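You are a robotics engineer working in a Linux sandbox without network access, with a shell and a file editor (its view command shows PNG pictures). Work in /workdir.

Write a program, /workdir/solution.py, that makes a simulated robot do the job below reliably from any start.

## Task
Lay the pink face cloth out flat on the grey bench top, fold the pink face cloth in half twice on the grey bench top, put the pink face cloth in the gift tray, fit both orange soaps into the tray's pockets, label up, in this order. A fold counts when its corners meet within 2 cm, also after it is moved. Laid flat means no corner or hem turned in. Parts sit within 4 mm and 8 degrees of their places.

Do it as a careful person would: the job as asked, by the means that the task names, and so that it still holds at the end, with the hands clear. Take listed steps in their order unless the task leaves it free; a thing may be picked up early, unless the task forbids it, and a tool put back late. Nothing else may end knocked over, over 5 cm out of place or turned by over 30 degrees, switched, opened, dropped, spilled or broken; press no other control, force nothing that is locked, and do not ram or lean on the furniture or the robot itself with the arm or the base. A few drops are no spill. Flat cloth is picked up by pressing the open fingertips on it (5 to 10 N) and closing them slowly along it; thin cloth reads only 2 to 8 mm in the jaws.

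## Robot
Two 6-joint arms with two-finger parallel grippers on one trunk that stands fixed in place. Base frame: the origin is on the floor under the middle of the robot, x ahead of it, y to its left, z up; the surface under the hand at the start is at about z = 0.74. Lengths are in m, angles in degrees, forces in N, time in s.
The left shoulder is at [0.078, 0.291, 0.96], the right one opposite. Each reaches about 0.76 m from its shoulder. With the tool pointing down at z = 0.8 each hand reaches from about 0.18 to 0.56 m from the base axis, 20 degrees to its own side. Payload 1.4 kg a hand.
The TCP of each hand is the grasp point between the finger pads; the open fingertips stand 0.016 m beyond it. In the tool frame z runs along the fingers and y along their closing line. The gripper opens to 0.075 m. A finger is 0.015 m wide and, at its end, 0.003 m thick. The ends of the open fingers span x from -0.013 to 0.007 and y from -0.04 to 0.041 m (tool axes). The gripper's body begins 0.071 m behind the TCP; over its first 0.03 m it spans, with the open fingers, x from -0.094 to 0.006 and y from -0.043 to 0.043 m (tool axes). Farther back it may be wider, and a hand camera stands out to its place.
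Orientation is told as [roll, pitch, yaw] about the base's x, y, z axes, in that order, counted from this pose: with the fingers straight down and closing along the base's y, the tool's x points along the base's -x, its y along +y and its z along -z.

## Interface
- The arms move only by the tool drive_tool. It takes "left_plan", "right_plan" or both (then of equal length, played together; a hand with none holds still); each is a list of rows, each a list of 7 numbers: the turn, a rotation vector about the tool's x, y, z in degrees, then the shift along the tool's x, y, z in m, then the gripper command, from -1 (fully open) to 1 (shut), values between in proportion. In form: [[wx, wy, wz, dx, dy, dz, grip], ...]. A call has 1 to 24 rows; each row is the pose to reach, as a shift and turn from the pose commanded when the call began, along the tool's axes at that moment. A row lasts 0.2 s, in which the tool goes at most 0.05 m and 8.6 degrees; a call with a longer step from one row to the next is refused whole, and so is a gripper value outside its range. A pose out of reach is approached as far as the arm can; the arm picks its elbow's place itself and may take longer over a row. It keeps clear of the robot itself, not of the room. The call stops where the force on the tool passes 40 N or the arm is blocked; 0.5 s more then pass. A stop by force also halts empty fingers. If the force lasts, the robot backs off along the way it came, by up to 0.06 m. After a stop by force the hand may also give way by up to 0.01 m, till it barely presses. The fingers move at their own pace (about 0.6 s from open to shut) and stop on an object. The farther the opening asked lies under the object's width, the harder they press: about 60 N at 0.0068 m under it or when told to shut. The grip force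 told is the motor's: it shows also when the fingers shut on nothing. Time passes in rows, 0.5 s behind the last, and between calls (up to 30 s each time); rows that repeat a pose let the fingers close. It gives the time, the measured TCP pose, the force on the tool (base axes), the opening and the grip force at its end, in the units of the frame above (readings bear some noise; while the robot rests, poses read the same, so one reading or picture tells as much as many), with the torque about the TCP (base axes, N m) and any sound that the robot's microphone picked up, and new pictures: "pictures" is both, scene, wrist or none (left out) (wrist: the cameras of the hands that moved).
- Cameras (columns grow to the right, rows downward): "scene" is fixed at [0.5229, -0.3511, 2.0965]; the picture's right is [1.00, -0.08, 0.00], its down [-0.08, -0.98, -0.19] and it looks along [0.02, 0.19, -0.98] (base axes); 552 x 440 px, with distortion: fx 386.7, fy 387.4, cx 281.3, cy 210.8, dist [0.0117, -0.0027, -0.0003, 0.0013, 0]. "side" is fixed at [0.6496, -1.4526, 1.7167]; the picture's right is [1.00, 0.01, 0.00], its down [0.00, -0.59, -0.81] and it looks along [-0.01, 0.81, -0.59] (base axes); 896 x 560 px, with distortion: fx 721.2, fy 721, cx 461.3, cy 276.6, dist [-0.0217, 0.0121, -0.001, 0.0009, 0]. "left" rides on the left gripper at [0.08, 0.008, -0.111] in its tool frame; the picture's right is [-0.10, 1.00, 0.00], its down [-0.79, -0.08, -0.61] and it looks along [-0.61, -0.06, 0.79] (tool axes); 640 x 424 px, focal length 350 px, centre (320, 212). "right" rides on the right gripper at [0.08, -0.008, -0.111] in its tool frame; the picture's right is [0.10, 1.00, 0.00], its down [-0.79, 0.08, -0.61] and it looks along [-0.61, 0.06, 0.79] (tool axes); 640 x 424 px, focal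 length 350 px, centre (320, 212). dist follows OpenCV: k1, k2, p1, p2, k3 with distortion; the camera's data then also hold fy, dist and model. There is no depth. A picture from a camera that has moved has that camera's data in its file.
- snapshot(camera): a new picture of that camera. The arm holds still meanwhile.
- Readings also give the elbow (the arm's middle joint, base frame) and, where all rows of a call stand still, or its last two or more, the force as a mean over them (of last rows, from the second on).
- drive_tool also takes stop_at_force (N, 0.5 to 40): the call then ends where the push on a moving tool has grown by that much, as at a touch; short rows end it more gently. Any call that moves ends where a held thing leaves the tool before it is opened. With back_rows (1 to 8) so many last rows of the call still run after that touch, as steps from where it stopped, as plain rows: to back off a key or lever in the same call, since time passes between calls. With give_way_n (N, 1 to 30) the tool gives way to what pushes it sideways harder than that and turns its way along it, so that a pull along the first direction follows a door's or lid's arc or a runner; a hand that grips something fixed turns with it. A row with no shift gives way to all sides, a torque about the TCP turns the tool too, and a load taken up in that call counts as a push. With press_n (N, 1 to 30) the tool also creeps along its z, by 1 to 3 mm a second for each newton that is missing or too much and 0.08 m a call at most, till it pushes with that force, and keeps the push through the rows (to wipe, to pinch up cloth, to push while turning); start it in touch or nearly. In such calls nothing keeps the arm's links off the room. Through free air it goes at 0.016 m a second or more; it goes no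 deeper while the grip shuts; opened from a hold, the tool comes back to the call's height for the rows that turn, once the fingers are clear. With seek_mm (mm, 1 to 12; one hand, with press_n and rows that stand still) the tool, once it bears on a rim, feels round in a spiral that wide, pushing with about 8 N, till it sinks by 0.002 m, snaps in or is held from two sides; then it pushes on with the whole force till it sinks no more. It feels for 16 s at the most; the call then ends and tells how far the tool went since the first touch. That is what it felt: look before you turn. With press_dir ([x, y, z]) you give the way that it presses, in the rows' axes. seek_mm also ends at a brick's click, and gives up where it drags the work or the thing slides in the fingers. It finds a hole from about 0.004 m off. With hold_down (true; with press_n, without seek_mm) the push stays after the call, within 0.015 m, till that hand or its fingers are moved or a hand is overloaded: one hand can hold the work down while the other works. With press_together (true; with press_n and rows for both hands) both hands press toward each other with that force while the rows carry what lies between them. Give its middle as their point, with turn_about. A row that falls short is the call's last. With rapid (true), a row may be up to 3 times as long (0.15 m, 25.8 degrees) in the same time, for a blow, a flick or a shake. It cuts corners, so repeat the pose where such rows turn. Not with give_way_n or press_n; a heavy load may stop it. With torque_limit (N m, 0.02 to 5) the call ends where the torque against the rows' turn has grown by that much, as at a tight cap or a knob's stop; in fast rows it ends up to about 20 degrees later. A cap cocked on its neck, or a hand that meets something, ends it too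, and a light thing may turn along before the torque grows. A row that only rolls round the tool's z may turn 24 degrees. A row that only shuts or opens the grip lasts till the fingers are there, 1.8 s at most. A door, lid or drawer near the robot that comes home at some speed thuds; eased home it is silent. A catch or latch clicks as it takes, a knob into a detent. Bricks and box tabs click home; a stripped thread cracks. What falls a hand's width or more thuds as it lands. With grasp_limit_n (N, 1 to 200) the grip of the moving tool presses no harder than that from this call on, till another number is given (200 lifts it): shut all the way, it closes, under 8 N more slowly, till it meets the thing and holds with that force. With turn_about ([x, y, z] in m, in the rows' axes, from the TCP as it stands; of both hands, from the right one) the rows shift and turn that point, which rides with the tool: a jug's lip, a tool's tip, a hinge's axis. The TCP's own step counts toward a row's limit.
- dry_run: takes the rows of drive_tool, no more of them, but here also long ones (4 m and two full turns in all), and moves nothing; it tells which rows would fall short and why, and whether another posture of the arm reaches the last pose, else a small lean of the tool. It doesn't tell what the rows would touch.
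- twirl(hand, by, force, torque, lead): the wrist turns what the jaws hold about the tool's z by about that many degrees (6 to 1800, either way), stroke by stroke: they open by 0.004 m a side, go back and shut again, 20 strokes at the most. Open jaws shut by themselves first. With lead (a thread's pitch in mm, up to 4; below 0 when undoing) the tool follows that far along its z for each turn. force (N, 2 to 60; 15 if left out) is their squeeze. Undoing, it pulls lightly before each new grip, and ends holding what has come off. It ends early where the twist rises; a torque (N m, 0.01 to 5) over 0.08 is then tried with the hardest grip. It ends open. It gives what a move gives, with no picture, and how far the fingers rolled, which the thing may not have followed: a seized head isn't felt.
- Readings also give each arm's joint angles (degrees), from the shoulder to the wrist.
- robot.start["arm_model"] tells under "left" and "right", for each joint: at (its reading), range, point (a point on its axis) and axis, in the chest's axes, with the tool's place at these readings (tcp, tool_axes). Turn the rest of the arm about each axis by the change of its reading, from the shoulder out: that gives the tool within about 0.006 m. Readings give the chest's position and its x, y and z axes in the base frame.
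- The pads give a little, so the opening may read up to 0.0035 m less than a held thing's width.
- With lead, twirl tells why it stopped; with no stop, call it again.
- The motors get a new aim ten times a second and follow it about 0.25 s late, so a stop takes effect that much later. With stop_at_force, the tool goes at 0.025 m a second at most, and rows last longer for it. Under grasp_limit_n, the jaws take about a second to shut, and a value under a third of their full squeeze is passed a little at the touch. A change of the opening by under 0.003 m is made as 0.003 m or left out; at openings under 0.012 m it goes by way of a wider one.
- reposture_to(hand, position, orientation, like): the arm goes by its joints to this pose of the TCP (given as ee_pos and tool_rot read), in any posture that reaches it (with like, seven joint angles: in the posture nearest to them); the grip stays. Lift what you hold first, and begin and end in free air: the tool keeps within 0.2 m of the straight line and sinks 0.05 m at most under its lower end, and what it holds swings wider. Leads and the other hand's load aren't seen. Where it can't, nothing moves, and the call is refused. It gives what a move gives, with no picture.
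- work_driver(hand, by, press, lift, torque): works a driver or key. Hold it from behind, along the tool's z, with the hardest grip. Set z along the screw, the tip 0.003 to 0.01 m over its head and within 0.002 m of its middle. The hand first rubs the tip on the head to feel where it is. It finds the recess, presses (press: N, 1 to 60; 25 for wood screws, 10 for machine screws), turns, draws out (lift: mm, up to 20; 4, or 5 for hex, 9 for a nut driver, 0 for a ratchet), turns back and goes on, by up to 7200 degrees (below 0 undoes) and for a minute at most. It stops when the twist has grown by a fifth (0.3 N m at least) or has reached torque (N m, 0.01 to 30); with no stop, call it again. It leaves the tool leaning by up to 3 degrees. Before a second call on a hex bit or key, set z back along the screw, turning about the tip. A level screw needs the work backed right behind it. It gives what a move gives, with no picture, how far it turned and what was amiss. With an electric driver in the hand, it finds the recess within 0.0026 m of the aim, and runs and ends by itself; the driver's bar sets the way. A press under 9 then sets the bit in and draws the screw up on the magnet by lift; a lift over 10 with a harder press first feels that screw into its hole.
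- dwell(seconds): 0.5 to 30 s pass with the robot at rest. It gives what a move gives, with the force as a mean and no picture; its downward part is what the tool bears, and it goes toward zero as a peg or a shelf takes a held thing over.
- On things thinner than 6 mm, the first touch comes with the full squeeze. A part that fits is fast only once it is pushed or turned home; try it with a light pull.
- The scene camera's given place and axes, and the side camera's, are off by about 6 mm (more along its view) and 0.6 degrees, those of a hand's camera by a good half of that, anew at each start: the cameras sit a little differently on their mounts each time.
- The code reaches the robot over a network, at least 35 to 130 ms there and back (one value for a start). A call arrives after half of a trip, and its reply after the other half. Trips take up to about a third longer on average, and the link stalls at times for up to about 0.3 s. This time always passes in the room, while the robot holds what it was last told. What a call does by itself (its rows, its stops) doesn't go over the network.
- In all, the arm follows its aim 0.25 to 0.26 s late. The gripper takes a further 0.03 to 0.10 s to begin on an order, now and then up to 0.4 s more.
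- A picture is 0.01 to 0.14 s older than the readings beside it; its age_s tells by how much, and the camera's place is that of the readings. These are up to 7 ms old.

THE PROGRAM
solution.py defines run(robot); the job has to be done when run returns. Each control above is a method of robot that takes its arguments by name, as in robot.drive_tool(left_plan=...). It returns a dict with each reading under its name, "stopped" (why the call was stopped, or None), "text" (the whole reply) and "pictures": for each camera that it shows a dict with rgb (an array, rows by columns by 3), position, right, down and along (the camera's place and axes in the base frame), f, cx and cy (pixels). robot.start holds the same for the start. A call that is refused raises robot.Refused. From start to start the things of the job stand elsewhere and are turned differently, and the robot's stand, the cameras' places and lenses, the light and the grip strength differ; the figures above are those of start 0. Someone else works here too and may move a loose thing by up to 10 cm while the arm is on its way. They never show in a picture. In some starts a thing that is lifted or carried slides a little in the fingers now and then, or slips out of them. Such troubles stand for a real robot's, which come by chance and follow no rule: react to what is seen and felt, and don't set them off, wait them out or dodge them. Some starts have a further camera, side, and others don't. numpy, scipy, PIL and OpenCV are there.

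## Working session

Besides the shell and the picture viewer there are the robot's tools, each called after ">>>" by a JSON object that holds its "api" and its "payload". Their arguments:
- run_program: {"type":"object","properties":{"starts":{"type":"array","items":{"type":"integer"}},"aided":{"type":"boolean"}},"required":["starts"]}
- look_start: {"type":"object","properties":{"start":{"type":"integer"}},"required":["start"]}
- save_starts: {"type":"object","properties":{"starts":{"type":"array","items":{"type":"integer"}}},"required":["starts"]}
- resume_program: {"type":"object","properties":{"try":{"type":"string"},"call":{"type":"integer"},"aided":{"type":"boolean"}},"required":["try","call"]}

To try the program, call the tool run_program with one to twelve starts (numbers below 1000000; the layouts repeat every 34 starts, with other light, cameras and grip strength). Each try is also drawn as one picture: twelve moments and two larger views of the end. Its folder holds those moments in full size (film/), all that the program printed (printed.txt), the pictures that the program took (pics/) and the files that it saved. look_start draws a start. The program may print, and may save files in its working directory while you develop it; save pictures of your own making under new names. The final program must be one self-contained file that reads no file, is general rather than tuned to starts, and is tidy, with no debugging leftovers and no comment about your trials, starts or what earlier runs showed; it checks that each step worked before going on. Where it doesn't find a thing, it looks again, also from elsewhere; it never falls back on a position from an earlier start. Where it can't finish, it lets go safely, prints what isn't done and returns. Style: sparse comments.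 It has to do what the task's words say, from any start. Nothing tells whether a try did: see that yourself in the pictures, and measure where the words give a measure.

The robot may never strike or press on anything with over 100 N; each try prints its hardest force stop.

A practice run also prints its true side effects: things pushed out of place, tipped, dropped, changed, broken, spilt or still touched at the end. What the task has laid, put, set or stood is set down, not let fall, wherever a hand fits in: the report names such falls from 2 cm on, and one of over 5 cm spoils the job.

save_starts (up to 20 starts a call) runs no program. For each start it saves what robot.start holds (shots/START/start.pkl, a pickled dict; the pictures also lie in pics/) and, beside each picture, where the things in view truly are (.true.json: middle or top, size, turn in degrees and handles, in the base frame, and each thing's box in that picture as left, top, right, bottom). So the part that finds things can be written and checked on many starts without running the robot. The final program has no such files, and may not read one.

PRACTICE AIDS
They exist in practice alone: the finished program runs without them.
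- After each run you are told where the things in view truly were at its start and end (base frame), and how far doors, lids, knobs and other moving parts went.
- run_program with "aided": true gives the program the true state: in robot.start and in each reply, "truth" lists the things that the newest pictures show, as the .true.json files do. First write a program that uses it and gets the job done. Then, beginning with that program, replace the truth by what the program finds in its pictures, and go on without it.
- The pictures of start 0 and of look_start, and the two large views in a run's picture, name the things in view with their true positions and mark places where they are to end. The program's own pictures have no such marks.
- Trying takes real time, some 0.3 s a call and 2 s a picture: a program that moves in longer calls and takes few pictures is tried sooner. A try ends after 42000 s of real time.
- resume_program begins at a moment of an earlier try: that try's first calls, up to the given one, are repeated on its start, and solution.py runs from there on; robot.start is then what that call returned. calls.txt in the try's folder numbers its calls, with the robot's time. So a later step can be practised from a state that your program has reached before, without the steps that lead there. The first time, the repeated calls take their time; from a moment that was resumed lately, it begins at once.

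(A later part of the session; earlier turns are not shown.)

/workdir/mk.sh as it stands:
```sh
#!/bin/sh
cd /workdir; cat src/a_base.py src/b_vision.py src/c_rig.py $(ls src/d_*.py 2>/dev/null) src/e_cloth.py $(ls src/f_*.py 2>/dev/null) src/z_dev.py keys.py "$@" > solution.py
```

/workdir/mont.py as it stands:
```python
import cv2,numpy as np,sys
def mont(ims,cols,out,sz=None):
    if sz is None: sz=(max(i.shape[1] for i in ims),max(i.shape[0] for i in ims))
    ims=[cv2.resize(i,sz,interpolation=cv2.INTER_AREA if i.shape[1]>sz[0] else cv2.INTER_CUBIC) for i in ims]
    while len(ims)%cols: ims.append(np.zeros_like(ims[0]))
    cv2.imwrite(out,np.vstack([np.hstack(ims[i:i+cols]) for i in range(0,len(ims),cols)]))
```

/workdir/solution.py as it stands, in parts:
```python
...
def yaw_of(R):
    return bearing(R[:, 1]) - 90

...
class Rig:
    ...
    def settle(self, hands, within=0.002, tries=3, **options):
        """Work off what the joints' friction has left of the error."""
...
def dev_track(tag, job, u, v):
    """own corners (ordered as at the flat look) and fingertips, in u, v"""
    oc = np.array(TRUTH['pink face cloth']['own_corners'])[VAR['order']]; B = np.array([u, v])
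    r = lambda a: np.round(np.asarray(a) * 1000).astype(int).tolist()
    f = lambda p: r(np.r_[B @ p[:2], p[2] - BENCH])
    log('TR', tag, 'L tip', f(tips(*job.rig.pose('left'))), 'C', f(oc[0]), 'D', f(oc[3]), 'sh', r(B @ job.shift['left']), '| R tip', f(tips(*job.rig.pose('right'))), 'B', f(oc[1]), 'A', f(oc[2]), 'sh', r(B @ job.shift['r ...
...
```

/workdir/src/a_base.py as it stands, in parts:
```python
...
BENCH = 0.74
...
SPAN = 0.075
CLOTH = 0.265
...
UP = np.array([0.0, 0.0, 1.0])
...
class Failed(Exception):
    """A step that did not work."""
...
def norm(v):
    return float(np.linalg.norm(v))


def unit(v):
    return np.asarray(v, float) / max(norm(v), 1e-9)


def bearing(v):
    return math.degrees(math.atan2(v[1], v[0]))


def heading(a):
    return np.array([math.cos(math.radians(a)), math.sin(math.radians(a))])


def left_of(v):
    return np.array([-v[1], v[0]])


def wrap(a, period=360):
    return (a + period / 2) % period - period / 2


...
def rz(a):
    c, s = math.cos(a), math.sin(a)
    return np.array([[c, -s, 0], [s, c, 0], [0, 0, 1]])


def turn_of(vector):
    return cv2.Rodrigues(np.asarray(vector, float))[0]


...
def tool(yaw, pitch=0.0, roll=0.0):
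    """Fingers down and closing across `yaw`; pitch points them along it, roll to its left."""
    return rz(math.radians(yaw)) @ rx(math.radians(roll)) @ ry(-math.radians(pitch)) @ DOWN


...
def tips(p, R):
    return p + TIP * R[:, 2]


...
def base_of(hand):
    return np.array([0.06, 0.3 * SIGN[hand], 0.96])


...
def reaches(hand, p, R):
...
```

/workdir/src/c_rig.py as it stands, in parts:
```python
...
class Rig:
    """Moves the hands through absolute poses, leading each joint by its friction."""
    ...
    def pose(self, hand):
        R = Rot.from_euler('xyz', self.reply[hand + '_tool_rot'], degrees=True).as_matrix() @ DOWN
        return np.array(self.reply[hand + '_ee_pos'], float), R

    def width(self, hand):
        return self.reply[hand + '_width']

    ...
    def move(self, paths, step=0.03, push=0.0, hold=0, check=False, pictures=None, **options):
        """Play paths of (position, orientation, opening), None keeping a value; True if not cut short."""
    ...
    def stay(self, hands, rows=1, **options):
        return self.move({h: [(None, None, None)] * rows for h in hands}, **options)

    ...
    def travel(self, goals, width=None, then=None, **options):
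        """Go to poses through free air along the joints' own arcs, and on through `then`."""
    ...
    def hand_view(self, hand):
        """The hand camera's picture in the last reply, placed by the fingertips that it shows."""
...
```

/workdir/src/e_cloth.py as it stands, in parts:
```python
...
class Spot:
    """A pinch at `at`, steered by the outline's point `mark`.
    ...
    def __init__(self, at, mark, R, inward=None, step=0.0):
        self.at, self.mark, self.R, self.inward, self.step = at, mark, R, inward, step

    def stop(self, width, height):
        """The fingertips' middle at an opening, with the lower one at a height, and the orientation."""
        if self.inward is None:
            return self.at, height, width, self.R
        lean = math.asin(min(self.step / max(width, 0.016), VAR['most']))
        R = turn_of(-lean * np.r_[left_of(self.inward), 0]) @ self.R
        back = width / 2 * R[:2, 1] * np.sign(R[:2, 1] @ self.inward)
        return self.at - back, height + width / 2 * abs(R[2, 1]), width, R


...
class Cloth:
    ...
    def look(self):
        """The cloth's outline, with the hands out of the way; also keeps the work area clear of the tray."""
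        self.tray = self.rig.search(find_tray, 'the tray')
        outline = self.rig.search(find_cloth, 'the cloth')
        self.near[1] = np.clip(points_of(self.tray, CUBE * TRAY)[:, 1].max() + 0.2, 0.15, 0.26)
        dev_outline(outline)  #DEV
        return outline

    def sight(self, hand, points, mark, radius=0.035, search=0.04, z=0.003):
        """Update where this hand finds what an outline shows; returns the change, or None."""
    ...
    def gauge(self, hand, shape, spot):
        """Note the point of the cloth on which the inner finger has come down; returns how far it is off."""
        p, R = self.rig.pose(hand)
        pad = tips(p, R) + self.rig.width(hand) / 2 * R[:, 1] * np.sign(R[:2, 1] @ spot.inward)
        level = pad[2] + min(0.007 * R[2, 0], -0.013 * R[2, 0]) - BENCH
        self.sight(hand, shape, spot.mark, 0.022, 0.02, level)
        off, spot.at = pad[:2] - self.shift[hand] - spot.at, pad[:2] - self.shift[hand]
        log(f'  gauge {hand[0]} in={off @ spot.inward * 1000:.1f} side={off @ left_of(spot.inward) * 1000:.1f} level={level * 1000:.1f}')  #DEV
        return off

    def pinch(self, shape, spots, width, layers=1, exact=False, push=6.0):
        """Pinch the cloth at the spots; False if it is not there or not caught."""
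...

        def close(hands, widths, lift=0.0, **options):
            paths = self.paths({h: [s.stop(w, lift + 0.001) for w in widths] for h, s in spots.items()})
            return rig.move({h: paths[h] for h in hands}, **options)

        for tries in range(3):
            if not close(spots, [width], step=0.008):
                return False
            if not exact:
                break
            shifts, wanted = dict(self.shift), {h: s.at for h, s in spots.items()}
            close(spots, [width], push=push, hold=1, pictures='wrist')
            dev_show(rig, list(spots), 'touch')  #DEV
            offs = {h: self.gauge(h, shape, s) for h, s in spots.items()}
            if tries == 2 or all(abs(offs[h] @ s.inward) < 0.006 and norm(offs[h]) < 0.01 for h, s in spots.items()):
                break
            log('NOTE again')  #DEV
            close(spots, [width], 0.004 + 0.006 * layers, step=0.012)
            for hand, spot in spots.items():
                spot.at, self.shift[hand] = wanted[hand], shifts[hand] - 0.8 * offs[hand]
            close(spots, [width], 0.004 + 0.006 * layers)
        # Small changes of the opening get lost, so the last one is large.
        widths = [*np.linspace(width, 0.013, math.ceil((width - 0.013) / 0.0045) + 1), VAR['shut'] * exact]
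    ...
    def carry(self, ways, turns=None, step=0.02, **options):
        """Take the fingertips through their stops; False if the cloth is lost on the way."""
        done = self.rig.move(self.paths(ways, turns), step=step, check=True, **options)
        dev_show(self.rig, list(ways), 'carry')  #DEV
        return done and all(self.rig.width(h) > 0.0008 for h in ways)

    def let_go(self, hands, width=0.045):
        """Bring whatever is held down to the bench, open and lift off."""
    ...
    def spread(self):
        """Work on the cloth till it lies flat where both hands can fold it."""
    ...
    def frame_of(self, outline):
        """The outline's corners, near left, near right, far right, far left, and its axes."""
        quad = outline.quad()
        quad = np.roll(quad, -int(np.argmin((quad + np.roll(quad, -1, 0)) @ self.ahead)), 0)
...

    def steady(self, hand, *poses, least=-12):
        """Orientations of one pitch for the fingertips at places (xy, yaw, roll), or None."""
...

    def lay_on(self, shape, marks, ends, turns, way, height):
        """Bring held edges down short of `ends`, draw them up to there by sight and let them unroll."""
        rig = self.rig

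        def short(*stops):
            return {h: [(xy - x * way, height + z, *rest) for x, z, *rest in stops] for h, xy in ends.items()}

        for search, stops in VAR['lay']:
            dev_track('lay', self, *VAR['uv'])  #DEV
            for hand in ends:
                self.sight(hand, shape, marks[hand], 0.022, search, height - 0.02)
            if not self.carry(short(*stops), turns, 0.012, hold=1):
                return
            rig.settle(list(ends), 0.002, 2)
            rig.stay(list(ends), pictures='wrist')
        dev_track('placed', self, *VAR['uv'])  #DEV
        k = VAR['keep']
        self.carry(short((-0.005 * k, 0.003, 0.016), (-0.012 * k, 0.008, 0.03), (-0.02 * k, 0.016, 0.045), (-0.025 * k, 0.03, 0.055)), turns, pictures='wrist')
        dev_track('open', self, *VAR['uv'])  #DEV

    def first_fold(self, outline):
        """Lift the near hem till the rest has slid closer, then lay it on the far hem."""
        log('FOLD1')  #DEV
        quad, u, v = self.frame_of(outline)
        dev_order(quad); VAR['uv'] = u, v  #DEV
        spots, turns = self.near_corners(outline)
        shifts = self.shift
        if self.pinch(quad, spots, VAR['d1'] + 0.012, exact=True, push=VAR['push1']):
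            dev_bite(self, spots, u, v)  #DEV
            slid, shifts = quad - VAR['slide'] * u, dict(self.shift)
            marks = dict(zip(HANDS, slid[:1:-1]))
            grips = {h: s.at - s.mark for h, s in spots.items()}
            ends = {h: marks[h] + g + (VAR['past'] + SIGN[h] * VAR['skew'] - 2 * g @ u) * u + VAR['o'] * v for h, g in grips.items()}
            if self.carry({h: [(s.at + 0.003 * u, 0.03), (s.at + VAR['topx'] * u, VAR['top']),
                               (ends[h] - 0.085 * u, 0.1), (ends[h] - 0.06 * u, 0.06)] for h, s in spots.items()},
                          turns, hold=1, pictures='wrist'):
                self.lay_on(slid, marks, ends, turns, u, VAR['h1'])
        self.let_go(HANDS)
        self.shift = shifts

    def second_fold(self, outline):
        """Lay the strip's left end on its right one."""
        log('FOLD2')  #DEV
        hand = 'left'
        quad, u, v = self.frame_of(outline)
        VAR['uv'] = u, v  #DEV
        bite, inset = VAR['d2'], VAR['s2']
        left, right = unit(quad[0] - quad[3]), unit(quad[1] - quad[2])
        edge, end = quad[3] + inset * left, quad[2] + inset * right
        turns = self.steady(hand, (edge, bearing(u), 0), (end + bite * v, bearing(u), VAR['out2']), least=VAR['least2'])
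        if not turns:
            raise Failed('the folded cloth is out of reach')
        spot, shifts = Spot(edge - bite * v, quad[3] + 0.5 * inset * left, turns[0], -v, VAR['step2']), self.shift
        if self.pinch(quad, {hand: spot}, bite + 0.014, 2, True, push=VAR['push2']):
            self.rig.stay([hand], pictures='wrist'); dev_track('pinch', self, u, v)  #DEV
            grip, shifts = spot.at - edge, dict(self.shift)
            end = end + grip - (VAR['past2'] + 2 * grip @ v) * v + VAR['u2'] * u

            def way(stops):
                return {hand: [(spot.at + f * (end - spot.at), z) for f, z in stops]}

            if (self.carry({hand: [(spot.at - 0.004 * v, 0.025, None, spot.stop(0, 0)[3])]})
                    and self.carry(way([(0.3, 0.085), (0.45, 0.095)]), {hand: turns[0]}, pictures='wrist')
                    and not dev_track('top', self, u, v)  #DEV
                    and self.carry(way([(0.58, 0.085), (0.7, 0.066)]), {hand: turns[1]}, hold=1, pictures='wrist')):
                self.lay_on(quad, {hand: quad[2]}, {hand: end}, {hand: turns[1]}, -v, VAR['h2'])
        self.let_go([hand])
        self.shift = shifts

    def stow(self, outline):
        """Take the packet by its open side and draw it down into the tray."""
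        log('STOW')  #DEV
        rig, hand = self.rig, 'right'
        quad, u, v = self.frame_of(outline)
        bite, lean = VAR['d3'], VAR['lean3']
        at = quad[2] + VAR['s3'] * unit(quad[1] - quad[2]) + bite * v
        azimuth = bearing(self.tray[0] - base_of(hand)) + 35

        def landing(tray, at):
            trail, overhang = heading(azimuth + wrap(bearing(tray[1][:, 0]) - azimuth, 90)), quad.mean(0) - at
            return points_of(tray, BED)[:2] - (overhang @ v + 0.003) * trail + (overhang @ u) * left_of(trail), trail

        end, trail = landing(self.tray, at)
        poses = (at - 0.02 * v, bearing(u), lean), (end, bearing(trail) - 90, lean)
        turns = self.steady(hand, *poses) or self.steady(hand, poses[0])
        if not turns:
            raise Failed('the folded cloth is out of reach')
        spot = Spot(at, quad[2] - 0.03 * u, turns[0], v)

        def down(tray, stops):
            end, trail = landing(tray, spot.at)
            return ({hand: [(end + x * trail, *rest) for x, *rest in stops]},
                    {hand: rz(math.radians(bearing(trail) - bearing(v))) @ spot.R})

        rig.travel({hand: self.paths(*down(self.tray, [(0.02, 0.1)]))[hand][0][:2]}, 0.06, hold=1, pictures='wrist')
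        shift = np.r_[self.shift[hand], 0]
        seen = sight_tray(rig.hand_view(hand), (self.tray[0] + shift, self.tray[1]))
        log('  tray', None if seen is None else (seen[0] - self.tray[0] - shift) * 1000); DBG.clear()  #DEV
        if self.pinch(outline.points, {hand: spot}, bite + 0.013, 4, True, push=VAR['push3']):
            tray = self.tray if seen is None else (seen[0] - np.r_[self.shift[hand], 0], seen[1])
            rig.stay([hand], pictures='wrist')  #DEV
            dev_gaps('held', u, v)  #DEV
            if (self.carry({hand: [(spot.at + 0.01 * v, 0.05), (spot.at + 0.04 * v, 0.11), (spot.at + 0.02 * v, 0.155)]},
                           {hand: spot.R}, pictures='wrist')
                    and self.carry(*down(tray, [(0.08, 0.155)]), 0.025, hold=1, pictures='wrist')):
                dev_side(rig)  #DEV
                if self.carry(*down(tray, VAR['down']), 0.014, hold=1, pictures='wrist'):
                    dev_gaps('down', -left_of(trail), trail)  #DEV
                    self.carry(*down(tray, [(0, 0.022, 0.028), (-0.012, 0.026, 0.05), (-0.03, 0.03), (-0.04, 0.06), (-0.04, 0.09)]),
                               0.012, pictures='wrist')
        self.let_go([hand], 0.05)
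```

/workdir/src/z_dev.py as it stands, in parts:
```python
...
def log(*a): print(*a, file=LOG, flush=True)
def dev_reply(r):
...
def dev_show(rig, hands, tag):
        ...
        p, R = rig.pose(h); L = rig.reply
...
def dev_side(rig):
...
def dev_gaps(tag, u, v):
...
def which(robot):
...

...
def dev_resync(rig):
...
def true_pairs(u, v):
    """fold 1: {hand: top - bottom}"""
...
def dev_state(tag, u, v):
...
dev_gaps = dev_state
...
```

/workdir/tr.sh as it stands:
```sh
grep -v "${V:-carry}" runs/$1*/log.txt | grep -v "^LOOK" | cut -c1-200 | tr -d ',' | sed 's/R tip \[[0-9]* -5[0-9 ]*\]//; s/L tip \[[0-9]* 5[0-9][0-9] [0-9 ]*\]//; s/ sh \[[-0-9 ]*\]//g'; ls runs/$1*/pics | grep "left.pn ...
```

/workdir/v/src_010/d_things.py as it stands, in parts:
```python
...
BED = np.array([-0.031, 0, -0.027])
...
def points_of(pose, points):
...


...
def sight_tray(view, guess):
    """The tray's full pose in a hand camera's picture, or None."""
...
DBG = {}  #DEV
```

>>> {"api": "resume_program", "payload": {"try": "021_start4", "call": 118, "aided": true}}

```text
start 4: the program ran to its end; ended at 156 s after 12 calls; force stops 0; side effects: none; picture: runs/024_start4/film.png
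truly, at the start (base frame, m): pink face cloth middle [0.625, 0.208, 0.755], its own corners [[0.624, 0.242, 0.742], [0.502, 0.247, 0.746], [0.527, 0.112, 0.743], [0.686, 0.118, 0.743]], 48% lying open; grey bench top top [0.545, -0.18, 0.74], turned -90.0 degrees; gift tray top [0.438, -0.208, 0.745], turned -79.0 degrees; wooden gift tray middle [0.444, -0.238, 0.756], turned -79.0 degrees; lemongrass guest soap middle [0.237, -0.267, 0.754], turned -87.0 degrees; lemongrass guest soap middle [0.241, -0.345, 0.754], turned -87.0 degrees; white soap tray middle [0.239, -0.306, 0.744], turned -87.0 degrees
truly, at the end (base frame, m): pink face cloth middle [0.387, 0.082, 0.753], its own corners [[0.441, 0.043, 0.772], [0.448, 0.01, 0.76], [0.457, 0.02, 0.75], [0.446, 0.013, 0.743]], 27% lying open; grey bench top top [0.545, -0.18, 0.74], turned -90.0 degrees; gift tray top [0.438, -0.208, 0.745], turned -79.0 degrees; wooden gift tray middle [0.444, -0.238, 0.756], turned -79.0 degrees; lemongrass guest soap middle [0.237, -0.267, 0.754], turned -87.0 degrees; lemongrass guest soap middle [0.241, -0.345, 0.754], turned -87.0 degrees; white soap tray middle [0.239, -0.306, 0.744], turned -87.0 degrees
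```

```bash
cd /workdir; python3 - <<'E'
import glob,cv2
from mont import mont
fs=sorted(glob.glob('runs/024_start4/pics/*_left.png'))[-2:]
ims=[cv2.imread(f)[::-1,::-1].copy() for f in fs]
mont(ims,2,'v/m0.png',(760,504))
E
```

```text
(no output)
```

View /workdir/v/m0.png

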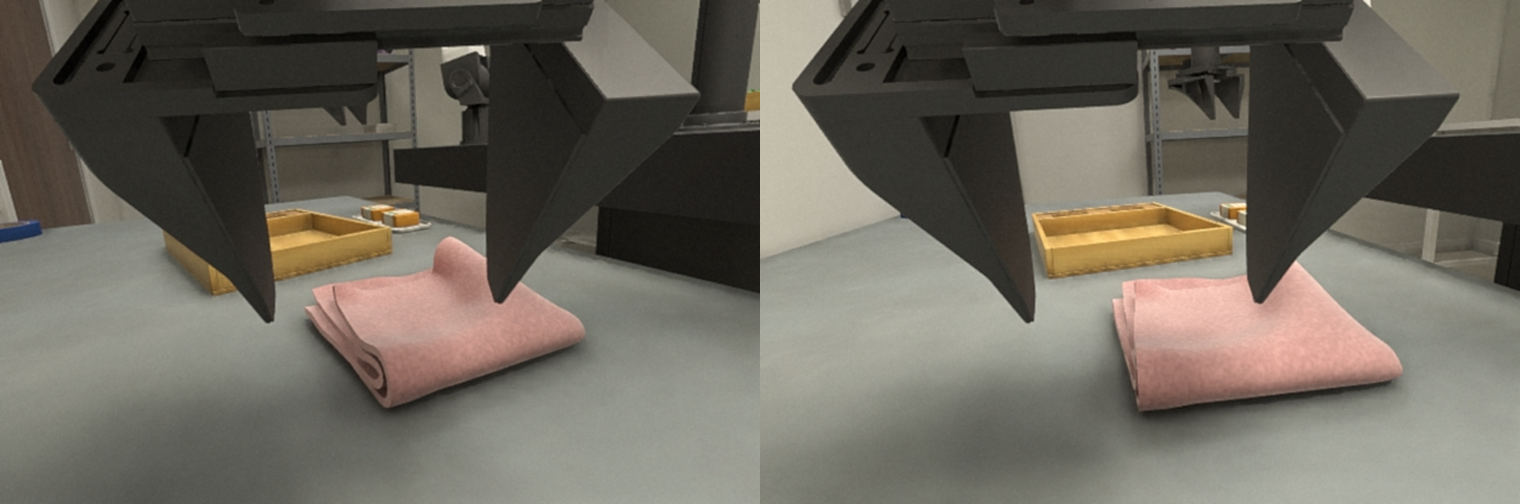

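```bash
cd /workdir; python3 - <<'E'
import glob,cv2
fs=sorted(glob.glob('runs/024_start4/pics/*_left.png'))[-2:]
im=cv2.imread(fs[0])[::-1,::-1][185:355,240:510]
cv2.imwrite('v/m0.png',cv2.resize(im,None,fx=3.5,fy=3.5,interpolation=cv2.INTER_CUBIC))
E
```

```text
(no output)
```

View /workdir/v/m0.png

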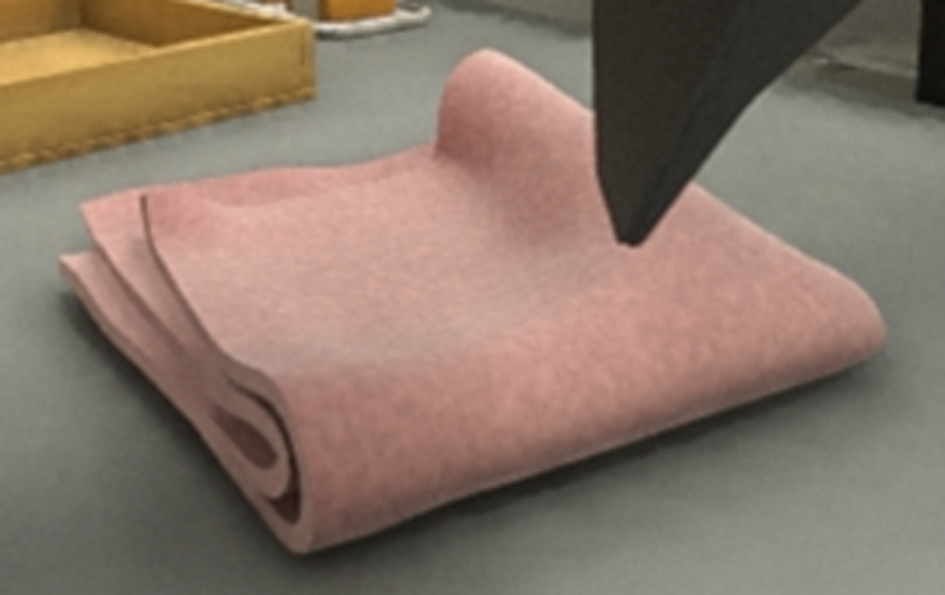

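```bash
cd /workdir; cp src/e_cloth.py v/e_cloth_021.py; python3 - <<'E'
s=open('src/e_cloth.py').read()
def rep(a,b):
    global s
    assert s.count(a)==1,(s.count(a),a); s=s.replace(a,b)
rep('''    def stop(self, width, height):
        """The fingertips' middle at an opening, with the lower one at a height, and the orientation."""
        if self.inward is None:
            return self.at, height, width, self.R
        lean = math.asin(min(self.step / max(width, 0.016), VAR['most']))
''','''    def stop(self, width, height, rock=0.0):
        """The fingertips' middle at an opening, with the lower one at a height, and the orientation."""
        if self.inward is None:
            return self.at, height, width, self.R
        lean = self.trim + math.asin(min((self.step + rock) / max(width, 0.016), VAR['most']))
''')
rep('''        self.at, self.mark, self.R, self.inward, self.step = at, mark, R, inward, step
''','''        self.at, self.mark, self.R, self.inward, self.step = at, mark, R, inward, step
        self.trim = 0.0

    def pads(self, pose, width):
        """The ends of the pinning and of the sweeping finger."""
        p, R = pose
        half = width / 2 * R[:, 1] * np.sign(R[:2, 1] @ self.inward)
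        return tips(p, R) + half, tips(p, R) - half
''')
rep('''        pad = tips(p, R) + self.rig.width(hand) / 2 * R[:, 1] * np.sign(R[:2, 1] @ spot.inward)
''','''        pad = spot.pads((p, R), self.rig.width(hand))[0]
''')
rep('''        def close(hands, widths, lift=0.0, **options):
            paths = self.paths({h: [s.stop(w, lift + 0.001) for w in widths] for h, s in spots.items()})
            return rig.move({h: paths[h] for h in hands}, **options)

        for tries in range(3):
            if not close(spots, [width], step=0.008):
                return False
            if not exact:
                break
            shifts, wanted = dict(self.shift), {h: s.at for h, s in spots.items()}
            close(spots, [width], push=push, hold=1, pictures='wrist')
            dev_show(rig, list(spots), 'touch')  #DEV
            offs = {h: self.gauge(h, shape, s) for h, s in spots.items()}
            if tries == 2 or all(abs(offs[h] @ s.inward) < 0.006 and norm(offs[h]) < 0.01 for h, s in spots.items()):
                break
            log('NOTE again')  #DEV
            close(spots, [width], 0.004 + 0.006 * layers, step=0.012)
            for hand, spot in spots.items():
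                spot.at, self.shift[hand] = wanted[hand], shifts[hand] - 0.8 * offs[hand]
            close(spots, [width], 0.004 + 0.006 * layers)
''','''        def close(hands, widths, lift=0.0, rock=0.0, **options):
            paths = self.paths({h: [s.stop(w, lift + 0.001, rock) for w in widths] for h, s in spots.items()})
            return rig.move({h: paths[h] for h in hands}, **options)

        def touch(rock, finger, **options):
            """Bear down on one finger alone; returns the heights at which it is read."""
            close(spots, [width], 0.0 if finger else 0.003 * layers - 0.001, rock, step=0.008)
            close(spots, [width], 0.0, rock, push=VAR['feel'], hold=2, **options)
            dev_show(rig, list(spots), 'touch')  #DEV
            return {h: s.pads(rig.pose(h), width)[finger][2] for h, s in spots.items()}

        if exact:
            bench, clear = touch(0.007, 1), 0.004 + 0.005 * layers
            for tries in range(3):
                shifts, wanted = dict(self.shift), {h: s.at for h, s in spots.items()}
                close(spots, [width], clear, -0.005, step=0.012)
                cloth = touch(-0.005, 0, pictures='wrist')
                offs = {h: self.gauge(h, shape, s) for h, s in spots.items()}
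                if tries == 2 or all(abs(offs[h] @ s.inward) < 0.006 and norm(offs[h]) < 0.01 for h, s in spots.items()):
                    break
                log('NOTE again')  #DEV
                close(spots, [width], clear, -0.005, step=0.012)
                for hand, spot in spots.items():
                    spot.at, self.shift[hand] = wanted[hand], shifts[hand] - 0.8 * offs[hand]
            for hand, spot in spots.items():
                spot.trim = np.clip(cloth[hand] - bench[hand] - spot.step - VAR['bias'], -0.005, 0.005) / width
                log(f'  LEVEL {hand[0]} layers={layers} bench={(bench[hand] - BENCH) * 1000:.1f} step={(cloth[hand] - bench[hand]) * 1000:.1f} trim={math.degrees(spot.trim):.1f}')  #DEV
        elif not close(spots, [width], step=0.008):
            return False
''')
# stow
a=s.index('    def stow(self, outline):')
s=s[:a]+'''    def stow(self, outline):
        """Take the packet by its open side and draw it down into the tray."""
        log('STOW')  #DEV
        rig, hand = self.rig, 'right'
        quad, u, v = self.frame_of(outline)
        bite = VAR['d3']
        at = quad[2] + VAR['s3'] * unit(quad[1] - quad[2]) + bite * v
        azimuth = bearing(self.tray[0] - base_of(hand)) + 35

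        def landing(tray, at):
            trail, overhang = heading(azimuth + wrap(bearing(tray[1][:, 0]) - azimuth, 90)), quad.mean(0) - at
            return points_of(tray, BED)[:2] - (overhang @ v + VAR['back3']) * trail + (overhang @ u) * left_of(trail), trail

        end, trail = landing(self.tray, at)
        poses = (at - 0.025 * v, bearing(u), 8), (at, bearing(u), 40), (end, bearing(trail) - 90, VAR['out3'])
        turns = self.steady(hand, *poses) or self.steady(hand, *poses[:2])
        if not turns:
            raise Failed('the folded cloth is out of reach')
        spot = Spot(at, quad[2] - 0.03 * u, turn_of(math.radians(8) * np.r_[-u, 0]) @ turns[0], v, VAR['step3'])
        leant = turn_of(math.radians(VAR['out3']) * np.r_[u, 0]) @ spot.R

        def down(tray, stops):
            end, trail = landing(tray, spot.at)
            return ({hand: [(end + x * trail, *rest) for x, *rest in stops]},
                    {hand: rz(math.radians(bearing(trail) - bearing(v))) @ leant})

        rig.travel({hand: self.paths(*down(self.tray, [(0.02, 0.1)]))[hand][0][:2]}, 0.06, hold=1, pictures='wrist')
        shift = np.r_[self.shift[hand], 0]
        seen = sight_tray(rig.hand_view(hand), (self.tray[0] + shift, self.tray[1]))
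        log('  tray', None if seen is None else (seen[0] - self.tray[0] - shift) * 1000); DBG.clear()  #DEV
        if self.pinch(quad, {hand: spot}, bite + 0.018, 4, True, push=VAR['push3']):
            tray = self.tray if seen is None else (seen[0] - np.r_[self.shift[hand], 0], seen[1])
            rig.stay([hand], pictures='wrist')  #DEV
            dev_gaps('held', u, v)  #DEV
            if (self.carry({hand: [(spot.at + 0.005 * v, 0.05, None, spot.stop(0, 0)[3]), (spot.at + 0.025 * v, 0.1), (spot.at + 0.02 * v, 0.15)]},
                           {hand: leant}, pictures='wrist')
                    and self.carry(*down(tray, [(VAR['down'][0][0], 0.15)]), 0.025, hold=1, pictures='wrist')):
                dev_side(rig)  #DEV
                if self.carry(*down(tray, VAR['down']), 0.014, hold=1, pictures='wrist'):
                    dev_gaps('down', -left_of(trail), trail)  #DEV
                    self.carry(*down(tray, VAR['off3']), 0.012, pictures='wrist')
        self.let_go([hand], 0.05)
'''
open('src/e_cloth.py','w').write(s)
E
cat > src/x14.py <<'E'

def defaults():
    VAR.update(k=1, attempts=10, corner=15, soap_attempts=3, looks=5, feel=4.0, bias=0.001,
               o=-0.007, past=0.0, skew=0.003, slide=0.115, top=0.145, topx=-0.04, push1=6.0, step1=0.003, most=0.64, d1=0.027, s1=0.022, least=14, h1=0.024, shut=0.0012,
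               keep=1.0, lay=((0.06, [(0.045, 0.018), (0.028, 0.004)]), (0.03, [(0.008, 0)]), (0.02, [(0, 0)])), d2=0.034, s2=0.045, step2=0.006, least2=0, h2=0.03, out2=20, past2=0.0, u2=0.0, push2=8.0,
               d3=0.036, step3=0.012, out3=35, back3=0.01, s3=0.05, push3=8.0, down=[(0.06,0.15),(0.06,0.105),(0.04,0.07),(0.015,0.042),(0,0.026)],
               off3=[(-0.005,0.027,0.02),(-0.013,0.028,0.036),(-0.022,0.034,0.05),(-0.035,0.05,0.055),(-0.04,0.08)])
def peek(job,hand,target,yaw,pitch,dist,roll=0):
    rig=job.rig
    for dp in (0,6,12,-6):
        R=tool(yaw,pitch+dp,roll); ray=R@unit([-0.33,0,0.94]); cam=np.r_[target[:2]+job.shift[hand],target[2]]-dist*ray
        p=cam-R@[0.08,0,-0.111]; end=tips(p,R)
        if end[2]-BENCH<0.065: p=p+(0.065-end[2]+BENCH)*UP
        if reaches(hand,p,R): rig.travel({hand:(p,R)},SPAN,hold=1,pictures='wrist'); return True
    log('  no peek',hand,round(yaw),pitch)
def views(job, corner, u, v, tag, ws):
    for hand,yaw,pitch in ws:
        if peek(job,hand,np.r_[corner,BENCH+0.015],bearing(u)+yaw,pitch,0.19): dev_state(tag,u,v)
def after_stow(job):
    o=job.look(); a=bearing(job.tray[0]-base_of('right'))+35; w=heading(a+wrap(bearing(job.tray[1][:,0])-a,90)); dev_state('stow',-left_of(w),w)
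    d=o.centre-points_of(job.tray,BED)[:2]; q=o.quad(); log('off centre',(d@-left_of(w)).round(3),(d@w).round(3),round(wrap(bearing(q[1]-q[0])-bearing(w),90))); return o,norm(d),w
def run(robot):
    try: main(robot)
    except Exception: log('  | EXC',traceback.format_exc()[-600:])
E
cat > src/x15.py <<'E'

STARTS=[2,3,12,19,22,26,5,9,10,8,4,33]
def main(robot):
    dev_reply(robot.start); n=which(robot); i=STARTS.index(n) if n in STARTS else 0; defaults()
    V=dict(s2=[0.032,0.05][i%2], out2=[20,35][i//2%2], d2=[0.034,0.028,0.04][i%3], s3=[0.035,0.055][i//3%2], d3=[0.036,0.044][i//6])
    VAR.update(V); log('VAR',V)
    rig=Rig(robot); job=Cloth(rig)
    for _ in range(3):
        VAR['pairs']=None
        o=job.spread(); q,u,v=job.frame_of(o)
        job.first_fold(o); o=job.look()
        if o.area<0.58*CLOTH**2: break
    else: return
    q,u,v=job.frame_of(o); dev_state('fold1',u,v)
    for _ in range(3):
        job.second_fold(o); o=job.look(); dev_state('fold2',u,v)
        if o.area<0.34*CLOTH**2: break
    else: return
    q,u,v=job.frame_of(o)
    views(job,q[2]-0.015*u+0.015*v,u,v,'views',(('right',90,25),('right',60,10),('right',90,0)))
    for _ in range(3):
        job.stow(o); o,d,w=after_stow(job)
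        if d<0.1: break
E
./mk.sh src/x14.py src/x15.py; SEQ="[2,3,4,4]" python3 fake.py 4; grep "EXC" -A8 log.txt; grep -c . log.txt; grep "LEVEL\|no peek" log.txt; sed -n '/STOW/,$p' log.txt | head -20 | cut -c1-150
```

```text
4 222.2
171
  LEVEL l layers=1 bench=-4.0 step=0.0 trim=-5.9
  LEVEL r layers=1 bench=-9.7 step=-1.8 trim=-7.3
  LEVEL l layers=2 bench=-12.4 step=0.3 trim=-6.8
  no peek right 91 0
  LEVEL r layers=4 bench=-11.7 step=3.3 trim=-4.6
  LEVEL r layers=4 bench=-11.8 step=3.4 trim=-4.6
  LEVEL r layers=4 bench=-11.8 step=3.4 trim=-4.6
STOW
  tray None
  sight right [-12. -11.] [ 3. 10.] 0.99
  sight right [-2. -1.] [-9. -1.] 1.0
  touch   t=106 r p=[0.398 0.016 0.752] e=[ -5.5  -9.2 -13.8] rot=[15. -1.  0.] F=[ 0. -1. -1.] w=0.06199875 ff=0
  touch   t=109 r p=[0.398 0.02  0.746] e=[ -4.8  -7.  -14.6] rot=[ 5. -1.  0.] F=[ 0. -1. -1.] w=0.06199875 ff=0
  sight right None [-11.  -2.] 0.98
  gauge r in=-7.4 side=5.0 level=-7.8
NOTE again
  touch   t=114 r p=[0.402 0.026 0.745] e=[ -4.8  -7.  -15. ] rot=[ 5. -1.  0.] F=[ 0. -1. -1.] w=0.06199875 ff=0
  sight right None [-7.  4.] 0.98
  gauge r in=-7.5 side=5.0 level=-8.2
NOTE again
  touch   t=118 r p=[0.406 0.032 0.745] e=[ -4.8  -7.1 -15.4] rot=[ 5. -1.  0.] F=[ 0. -1. -1.] w=0.06199875 ff=0
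  sight right [ 17. -10.] [-3.  9.] 1.0
  gauge r in=2.5 side=22.0 level=-8.6
  LEVEL r layers=4 bench=-11.7 step=3.3 trim=-4.6
  pinch   t=122 r p=[0.39  0.031 0.718] e=[-15.6 -23.4 -36.3] rot=[28.  0. -1.] F=[ 0. -1. -1.] w=0.003 ff=50
ST held B[-159, -6] C[-183, 129] D[-61, 124] max=225 z [3, 3, 6, 2] A [687, 117] top 53 t=123
  carry   t=125 r p=[0.406 0.075 0.904] e=[ 0.4 -0.1  1.4] rot=[35. -2. -1.] F=[ 0. -1. -1.] w=0.003 ff=50
```

```bash
cd /workdir; cat > src/x17.py <<'E'
def main(robot):
    dev_reply(robot.start); defaults()
    rig=Rig(robot); dev_resync(rig); job=Cloth(rig)
    o=job.look(); q,u,v=job.frame_of(o); P=VAR['pairs']=true_pairs(u,v); VAR['order']=[P['left'][0],P['right'][0],P['right'][1],P['left'][1]]; dev_state('fold1',u,v)
    job.second_fold(o)
    o=job.look(); dev_state('fold2',u,v); q,u,v=job.frame_of(o)
    job.stow(o); after_stow(job)
E
./mk.sh src/x14.py src/x17.py; SEQ="[3,4,4]" python3 fake.py 4; grep "EXC" -A8 log.txt
```

```text
4 83.60000000000002
```

>>> {"api": "resume_program", "payload": {"try": "019_start4", "call": 82, "aided": true}}

```text
start 4: the program ran to its end; ended at 177 s after 66 calls; force stops 0; side effects: none; picture: runs/025_start4/film.png
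truly, at the start (base frame, m): pink face cloth middle [0.625, 0.208, 0.755], its own corners [[0.624, 0.242, 0.742], [0.502, 0.247, 0.746], [0.527, 0.112, 0.743], [0.686, 0.118, 0.743]], 48% lying open; grey bench top top [0.545, -0.18, 0.74], turned -90.0 degrees; gift tray top [0.438, -0.208, 0.745], turned -79.0 degrees; wooden gift tray middle [0.444, -0.238, 0.756], turned -79.0 degrees; lemongrass guest soap middle [0.237, -0.267, 0.754], turned -87.0 degrees; lemongrass guest soap middle [0.241, -0.345, 0.754], turned -87.0 degrees; white soap tray middle [0.239, -0.306, 0.744], turned -87.0 degrees
truly, at the end (base frame, m): pink face cloth middle [0.423, -0.197, 0.76], its own corners [[0.425, -0.265, 0.773], [0.375, -0.27, 0.76], [0.374, -0.281, 0.748], [0.515, -0.232, 0.748]], 28% lying open; grey bench top top [0.545, -0.18, 0.74], turned -90.0 degrees; gift tray top [0.437, -0.208, 0.745], turned -78.0 degrees; wooden gift tray middle [0.443, -0.238, 0.756], turned -78.0 degrees; lemongrass guest soap middle [0.237, -0.267, 0.754], turned -87.0 degrees; lemongrass guest soap middle [0.241, -0.345, 0.754], turned -87.0 degrees; white soap tray middle [0.239, -0.306, 0.744], turned -87.0 degrees
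```

```bash
cd /workdir; sh tr.sh 025
```

```text
ST fold1 B-A[11 7] C-D[-4 1] z [3 14 20 4] A [445 -7] D [451 261] top 25 t=103
FOLD2
  sight left [1. 1.] [0. 0.] 0.98
  sight left [2. 1.] [1. 1.] 0.97
  touch   t=114 l p=[0.399 0.275 0.762] e=[-0.8  2.5 -1. ] rot=[-15.  -8.   4.] F=[ 0. -0.  7.] w=0.0475 ff=0.1
  touch   t=117 l p=[0.401 0.268 0.759] e=[ 1.1 -0.7  2. ] rot=[-2. -8.  2.] F=[-1.  2.  9.] w=0.0475 ff=0.0
  sight left [5. 0.] [3. 2.] 0.96
  gauge l in=0.4 side=-3.9 level=3.1
  LEVEL l layers=2 bench=0.2 step=3.9 trim=-3.7
  pinch   t=120 l p=[0.401 0.257 0.757] e=[-0.7  7.6  1.3] rot=[-17.  -8.   4.] F=[ 0.  3. 14.] w=0.0073 ff=22.0
TR pinch L tip [411 232 4] C [446 249 16] D [445 240 5] |  B [459 7 14] A [447 1 3] top 27
TR top L tip [412 134 93] C [445 142 106] D [442 140 93] |  B [455 0 14] A [444 -6 3] top 116
TR lay L tip [411 81 64] C [446 87 73] D [441 89 63] |  B [455 0 14] A [444 -6 3] top 93
  sight left [-6.  8.] [8. 2.] 0.98
TR lay L tip [408 59 35] C [443 64 43] D [438 67 33] |  B [455 -1 14] A [444 -7 3] top 74
  sight left [ 1. -2.] [ 2. 10.] 0.97
TR lay L tip [409 38 30] C [444 43 39] D [439 46 30] |  B [454 -11 14] A [442 -16 3] top 69
  sight left [-1. -9.] [3. 8.] 0.97
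TR placed L tip [408 20 31] C [443 26 39] D [438 29 30] |  B [450 -22 14] A [439 -27 3] top 69
TR open L tip [411 -5 53] C [439 -22 23] D [441 3 31] |  B [451 -22 11] A [439 -27 3] top 51
ST fold2 B[12 5] C[0 5] D[3 30] max=30 z [3 11 23 31] A [439 -27] top 51 t=142
STOW
  tray [-6.011 10.657 -2.086]
  sight right [-10.   6.] [6. 1.] 0.96
  sight right [-2. -1.] [-4.  7.] 0.95
  touch   t=154 r p=[ 0.391 -0.003  0.767] e=[-5.6 -5.6  1.5] rot=[19.  2. -6.] F=[4. 2. 5.] w=0.054 ff=0.1
  touch   t=158 r p=[0.396 0.005 0.764] e=[-1.1 -0.2  4.1] rot=[ 8. -0. -5.] F=[2. 0. 9.] w=0.054 ff=0.1
  sight right [7. 0.] [-6.  6.] 0.91
  gauge r in=-0.9 side=8.0 level=12.1
  LEVEL r layers=4 bench=2.9 step=9.2 trim=-4.0
  pinch   t=161 r p=[0.399 0.022 0.763] e=[ 1.6 -1.7  8.7] rot=[36.  0. -6.] F=[-5. -6. 15.] w=0.0067 ff=19.0
ST held B[11 20] C[-9 8] D[-1 24] max=24 z [3 13 33 34] A [443 48] top 41 t=162
ST down B[20 -144] C[13 -141] D[16 -106] max=145 z [8 18 43 46] A [320 475] top 47 t=171
ST stow B[20 -148] C[10 -145] D[15 -95] max=149 z [8 8 20 33] A [329 459] top 45 t=177
off centre -0.016 -0.012 1
108l 113l 118l 121l 125l 128l 133l 137l 140l 142l 149r 151r 155r 160r 163r 165r 167r 170r 173r 
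```

```bash
cd /workdir; cat > pv.py <<'E'
import sys,glob,cv2,os
from mont import mont
d=glob.glob('runs/'+sys.argv[1]+'*')[0]; cols=int(sys.argv[2]); w=int(sys.argv[3])
fs=[]
for a in sys.argv[4:]: fs+=sorted(glob.glob(d+'/pics/'+a+'*.png')) or sorted(glob.glob(d+'/'+a+'*.png')) or sorted(glob.glob(d+'/'+a+'*.jpg'))
ims=[]
for f in fs:
    im=cv2.imread(f)
    if f.endswith(('left.png','right.png')): im=im[::-1,::-1][130:,100:540].copy()
    cv2.putText(im,f.split('/')[-1][:-4],(5,22),0,0.7,(0,0,255),2); ims.append(im)
mont(ims,cols,'v/m0.png',(w,int(w*ims[0].shape[0]/ims[0].shape[1]))); print(len(ims))
E
python3 pv.py 025_start4 4 400 121 125 128 133 140 142 151 155 160 163 165 167
```

```text
12
```

View /workdir/v/m0.png

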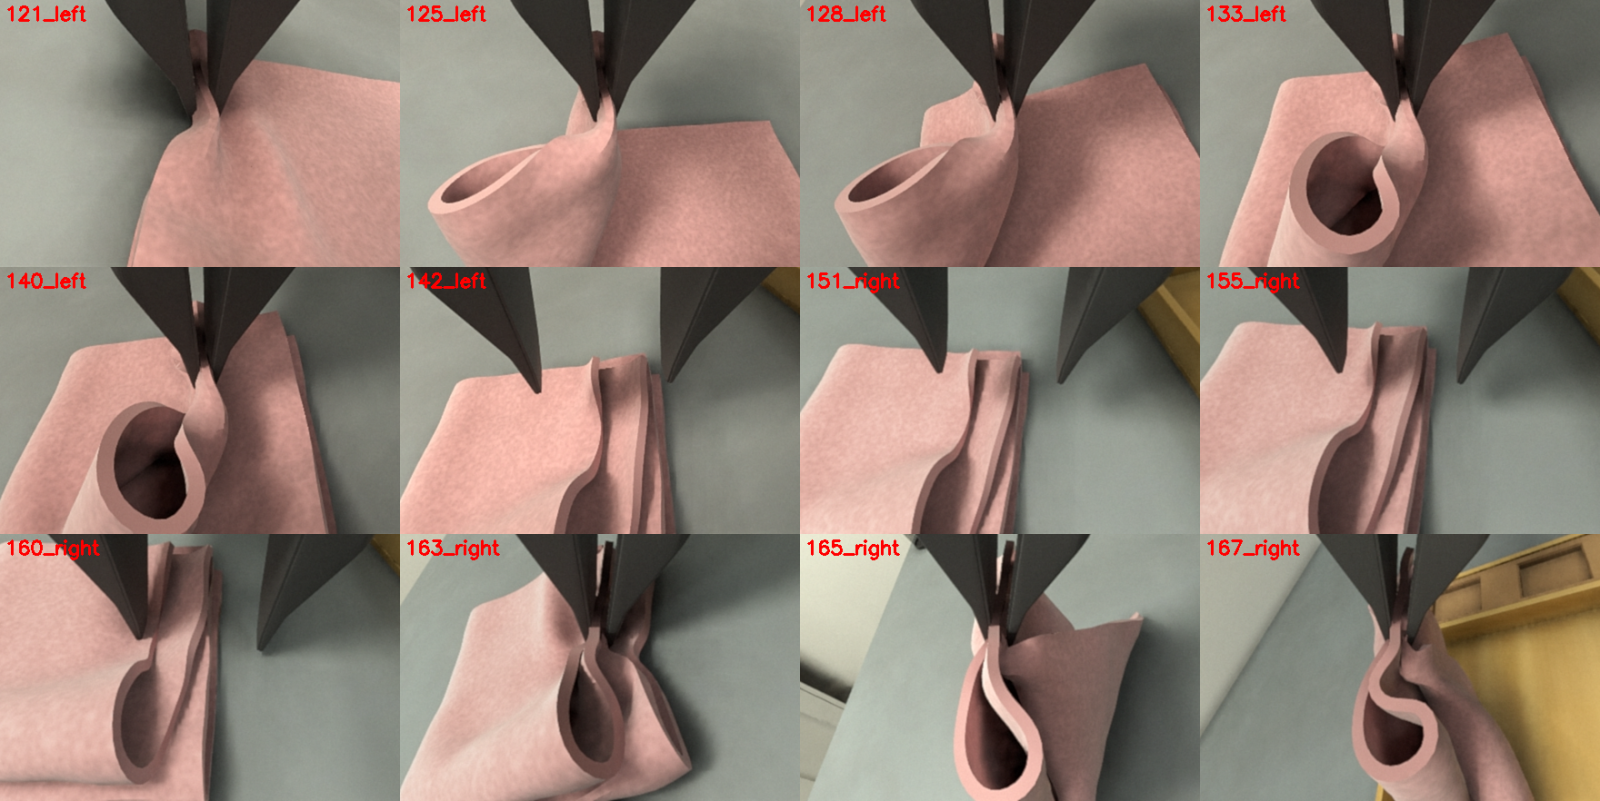

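```bash
cd /workdir; python3 - <<'E'
s=open('src/e_cloth.py').read()
def rep(a,b):
    global s
    assert s.count(a)==1,(s.count(a),a); s=s.replace(a,b)
rep("spot.step - VAR['bias'], -0.005","spot.step - VAR['bias'][layers], -0.005")
a=s.index('    def lay_on('); b=s.index('    def first_fold(')
s=s[:a]+'''    def lay_on(self, shape, marks, ends, turns, way, height, low=False):
        """Bring held edges down short of `ends`, draw them up to there by sight and let them unroll."""
        rig = self.rig

        def short(*stops):
            return {h: [(xy - x * way, height + z, *rest) for x, z, *rest in stops] for h, xy in ends.items()}

        for look, (search, stops) in enumerate(VAR['lay']):
            dev_track('lay', self, *VAR['uv'])  #DEV
            changes = [self.sight(h, shape, marks[h], 0.022, search, height - 0.02) for h in ends]
            if look > 2 and all(c is None or c @ way < 0.0025 for c in changes):
                break
            if not self.carry(short(*stops), turns, 0.012, hold=1):
                return
            rig.settle(list(ends), 0.002, 2)
            rig.stay(list(ends), pictures='wrist')
        dev_track('placed', self, *VAR['uv'])  #DEV
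        if low:
            pins = {h: Spot(xy - 0.003 * way, None, tool(yaw_of(turns[h]), math.degrees(math.asin(-turns[h][2, 0]))), -way) for h, xy in ends.items()}
            self.carry({h: [s.stop(0.006, low)[:2] + (None, s.R)] for h, s in pins.items()}, None, 0.008, hold=1, pictures='wrist')
            dev_track('low', self, *VAR['uv'])  #DEV
            self.carry({h: [s.stop(w, low, -0.3 * w) for w in (0.014, 0.022, 0.032, 0.042, 0.052)] for h, s in pins.items()}, hold=1, pictures='wrist')
            dev_track('pinned', self, *VAR['uv'])  #DEV
            self.carry({h: [s.stop(0.052, z, -0.3 * 0.052) for z in (0.022, 0.035, 0.06)] for h, s in pins.items()}, pictures='wrist')
        else:
            self.carry(short((-0.005, 0.003, 0.016), (-0.012, 0.008, 0.03), (-0.02, 0.016, 0.045), (-0.025, 0.03, 0.055)), turns, pictures='wrist')
        dev_track('open', self, *VAR['uv'])  #DEV

'''+s[b:]
rep("-v, VAR['h2'])","-v, VAR['h2'], VAR['low2'])")
open('src/e_cloth.py','w').write(s)
s=open('src/x14.py').read()
rep("bias=0.001","bias={1:0.001,2:0.001,4:-0.003}, low2=0")
rep("o=-0.007, past=0.0, skew=0.003","o=-0.011, past=0.0, skew=0.005")
rep("(0.02, [(0, 0)]))","(0.02, [(0, 0)]), (0.02, [(-0.001, 0)]), (0.02, [(-0.001, 0)]))")
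rep("past2=0.0,","past2=-0.003,")
rep("most=0.64","most=0.72")
rep("d3=0.036","d3=0.046")
open('src/x14.py','w').write(s)
E
cat > src/x15.py <<'E'

def relay(job, o, kind):
    """lift the packet by one side and lay it down again"""
    log('RELAY', kind); rig=job.rig; q,u,v=job.frame_of(o)
    hand,edge,w,bite,mark={'open':('right',q[2]-0.04*u,v,0.046,q[2]-0.02*u),'tubes':('right',(q[0]+q[1])/2,u,0.05,(q[0]+3*q[1])/4),
                      'spine':('left',(q[0]+q[3])/2,-v,0.05,q[3]-0.03*u),'corner':('right',q[2],unit(v-u),0.052,q[2])}[kind]
    at=edge+bite*w; s=1 if hand=='right' and kind!='tubes' else -1; yaw=bearing(w)-90*s
    turns=job.steady(hand,(at-0.03*w,yaw,8*s),(at,yaw,42*s))
    if not turns: log('  | no reach'); return
    ax=np.r_[-left_of(w),0]
    spot=Spot(at,mark,turn_of(-math.radians(8)*ax)@turns[0],w,0.012); leant=turn_of(math.radians(38)*ax)@spot.R
    if job.pinch(q,{hand:spot},bite+0.018,4,True,push=8.0):
        rig.stay([hand],pictures='wrist'); dev_state('held',u,v); a=spot.at
        if job.carry({hand:[(a+0.005*w,0.05,None,spot.stop(0,0)[3]),(a+0.025*w,0.1),(a+0.04*w,0.15)]},{hand:leant},hold=2,pictures='wrist'):
            dev_state('hang',u,v)
            job.carry({hand:[(a+x*w,z) for x,z in VAR['down']]},{hand:leant},0.014,hold=1,pictures='wrist'); dev_state('down',u,v)
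            job.carry({hand:[(a+x*w,*r) for x,*r in VAR['off3']]},{hand:leant},0.012,pictures='wrist')
    job.let_go([hand],0.05)
STARTS=[2,3,12,19,22,26,5,9,10,8,4,33]
def main(robot):
    dev_reply(robot.start); n=which(robot); i=STARTS.index(n) if n in STARTS else 0; defaults()
    V=dict(low2=[0,0.013][i%2], s2=[0.03,0.05,0.075][i//2%3], kinds=np.roll(['open','tubes','corner','spine'],-(i//3)).tolist()[:3])
    VAR.update(V); log('VAR',V); VAR['down']=[(0.05,0.105),(0.035,0.07),(0.012,0.04),(0,0.02)]; VAR['off3']=[(x,z-0.006,*r) for x,z,*r in VAR['off3']]
    rig=Rig(robot); job=Cloth(rig)
    for _ in range(2):
        VAR['pairs']=None
        o=job.spread(); q,u,v=job.frame_of(o)
        job.first_fold(o); o=job.look()
        if o.area<0.58*CLOTH**2: break
    else: return
    q,u,v=job.frame_of(o); dev_state('fold1',u,v)
    for _ in range(2):
        job.second_fold(o); o=job.look(); dev_state('fold2',u,v)
        if o.area<0.34*CLOTH**2: break
    else: return
    q,u,v=job.frame_of(o)
    views(job,q[2]-0.015*u+0.015*v,u,v,'views',(('right',90,25),('right',60,10)))
    for kind in V['kinds']:
        if NOW[0]>420: break
        relay(job,o,kind); o=job.look(); q,u,v=job.frame_of(o); dev_state('after '+kind,u,v)
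        if o.area>0.36*CLOTH**2: break
E
./mk.sh src/x14.py src/x15.py; for n in 4 3 19; do SEQ="[2,3,4,4]" python3 fake.py $n; grep "EXC\|  | " -A8 log.txt; grep "VAR\|RELAY\|no peek" log.txt; done; python3 - <<'E'
exec(open('/workdir/solution.py').read().split('import time')[0])
R=tool(20,14,20); print(math.degrees(math.asin(-R[2,0])), yaw_of(R))
R=tool(20,14,0); print(math.degrees(math.asin(-R[2,0])), yaw_of(R))
E
```

```text
4 201.39999999999995
VAR {'low2': 0, 's2': 0.075, 'kinds': ['spine', 'open', 'tubes']}
RELAY spine
RELAY open
RELAY tubes
3 214.60000000000002
VAR {'low2': 0.013, 's2': 0.03, 'kinds': ['open', 'tubes', 'corner']}
RELAY open
RELAY tubes
RELAY corner
19 195.00000000000003
VAR {'low2': 0.013, 's2': 0.05, 'kinds': ['tubes', 'corner', 'spine']}
RELAY tubes
RELAY corner
RELAY spine
13.140059098376826 20.0
14.0 20.0
```

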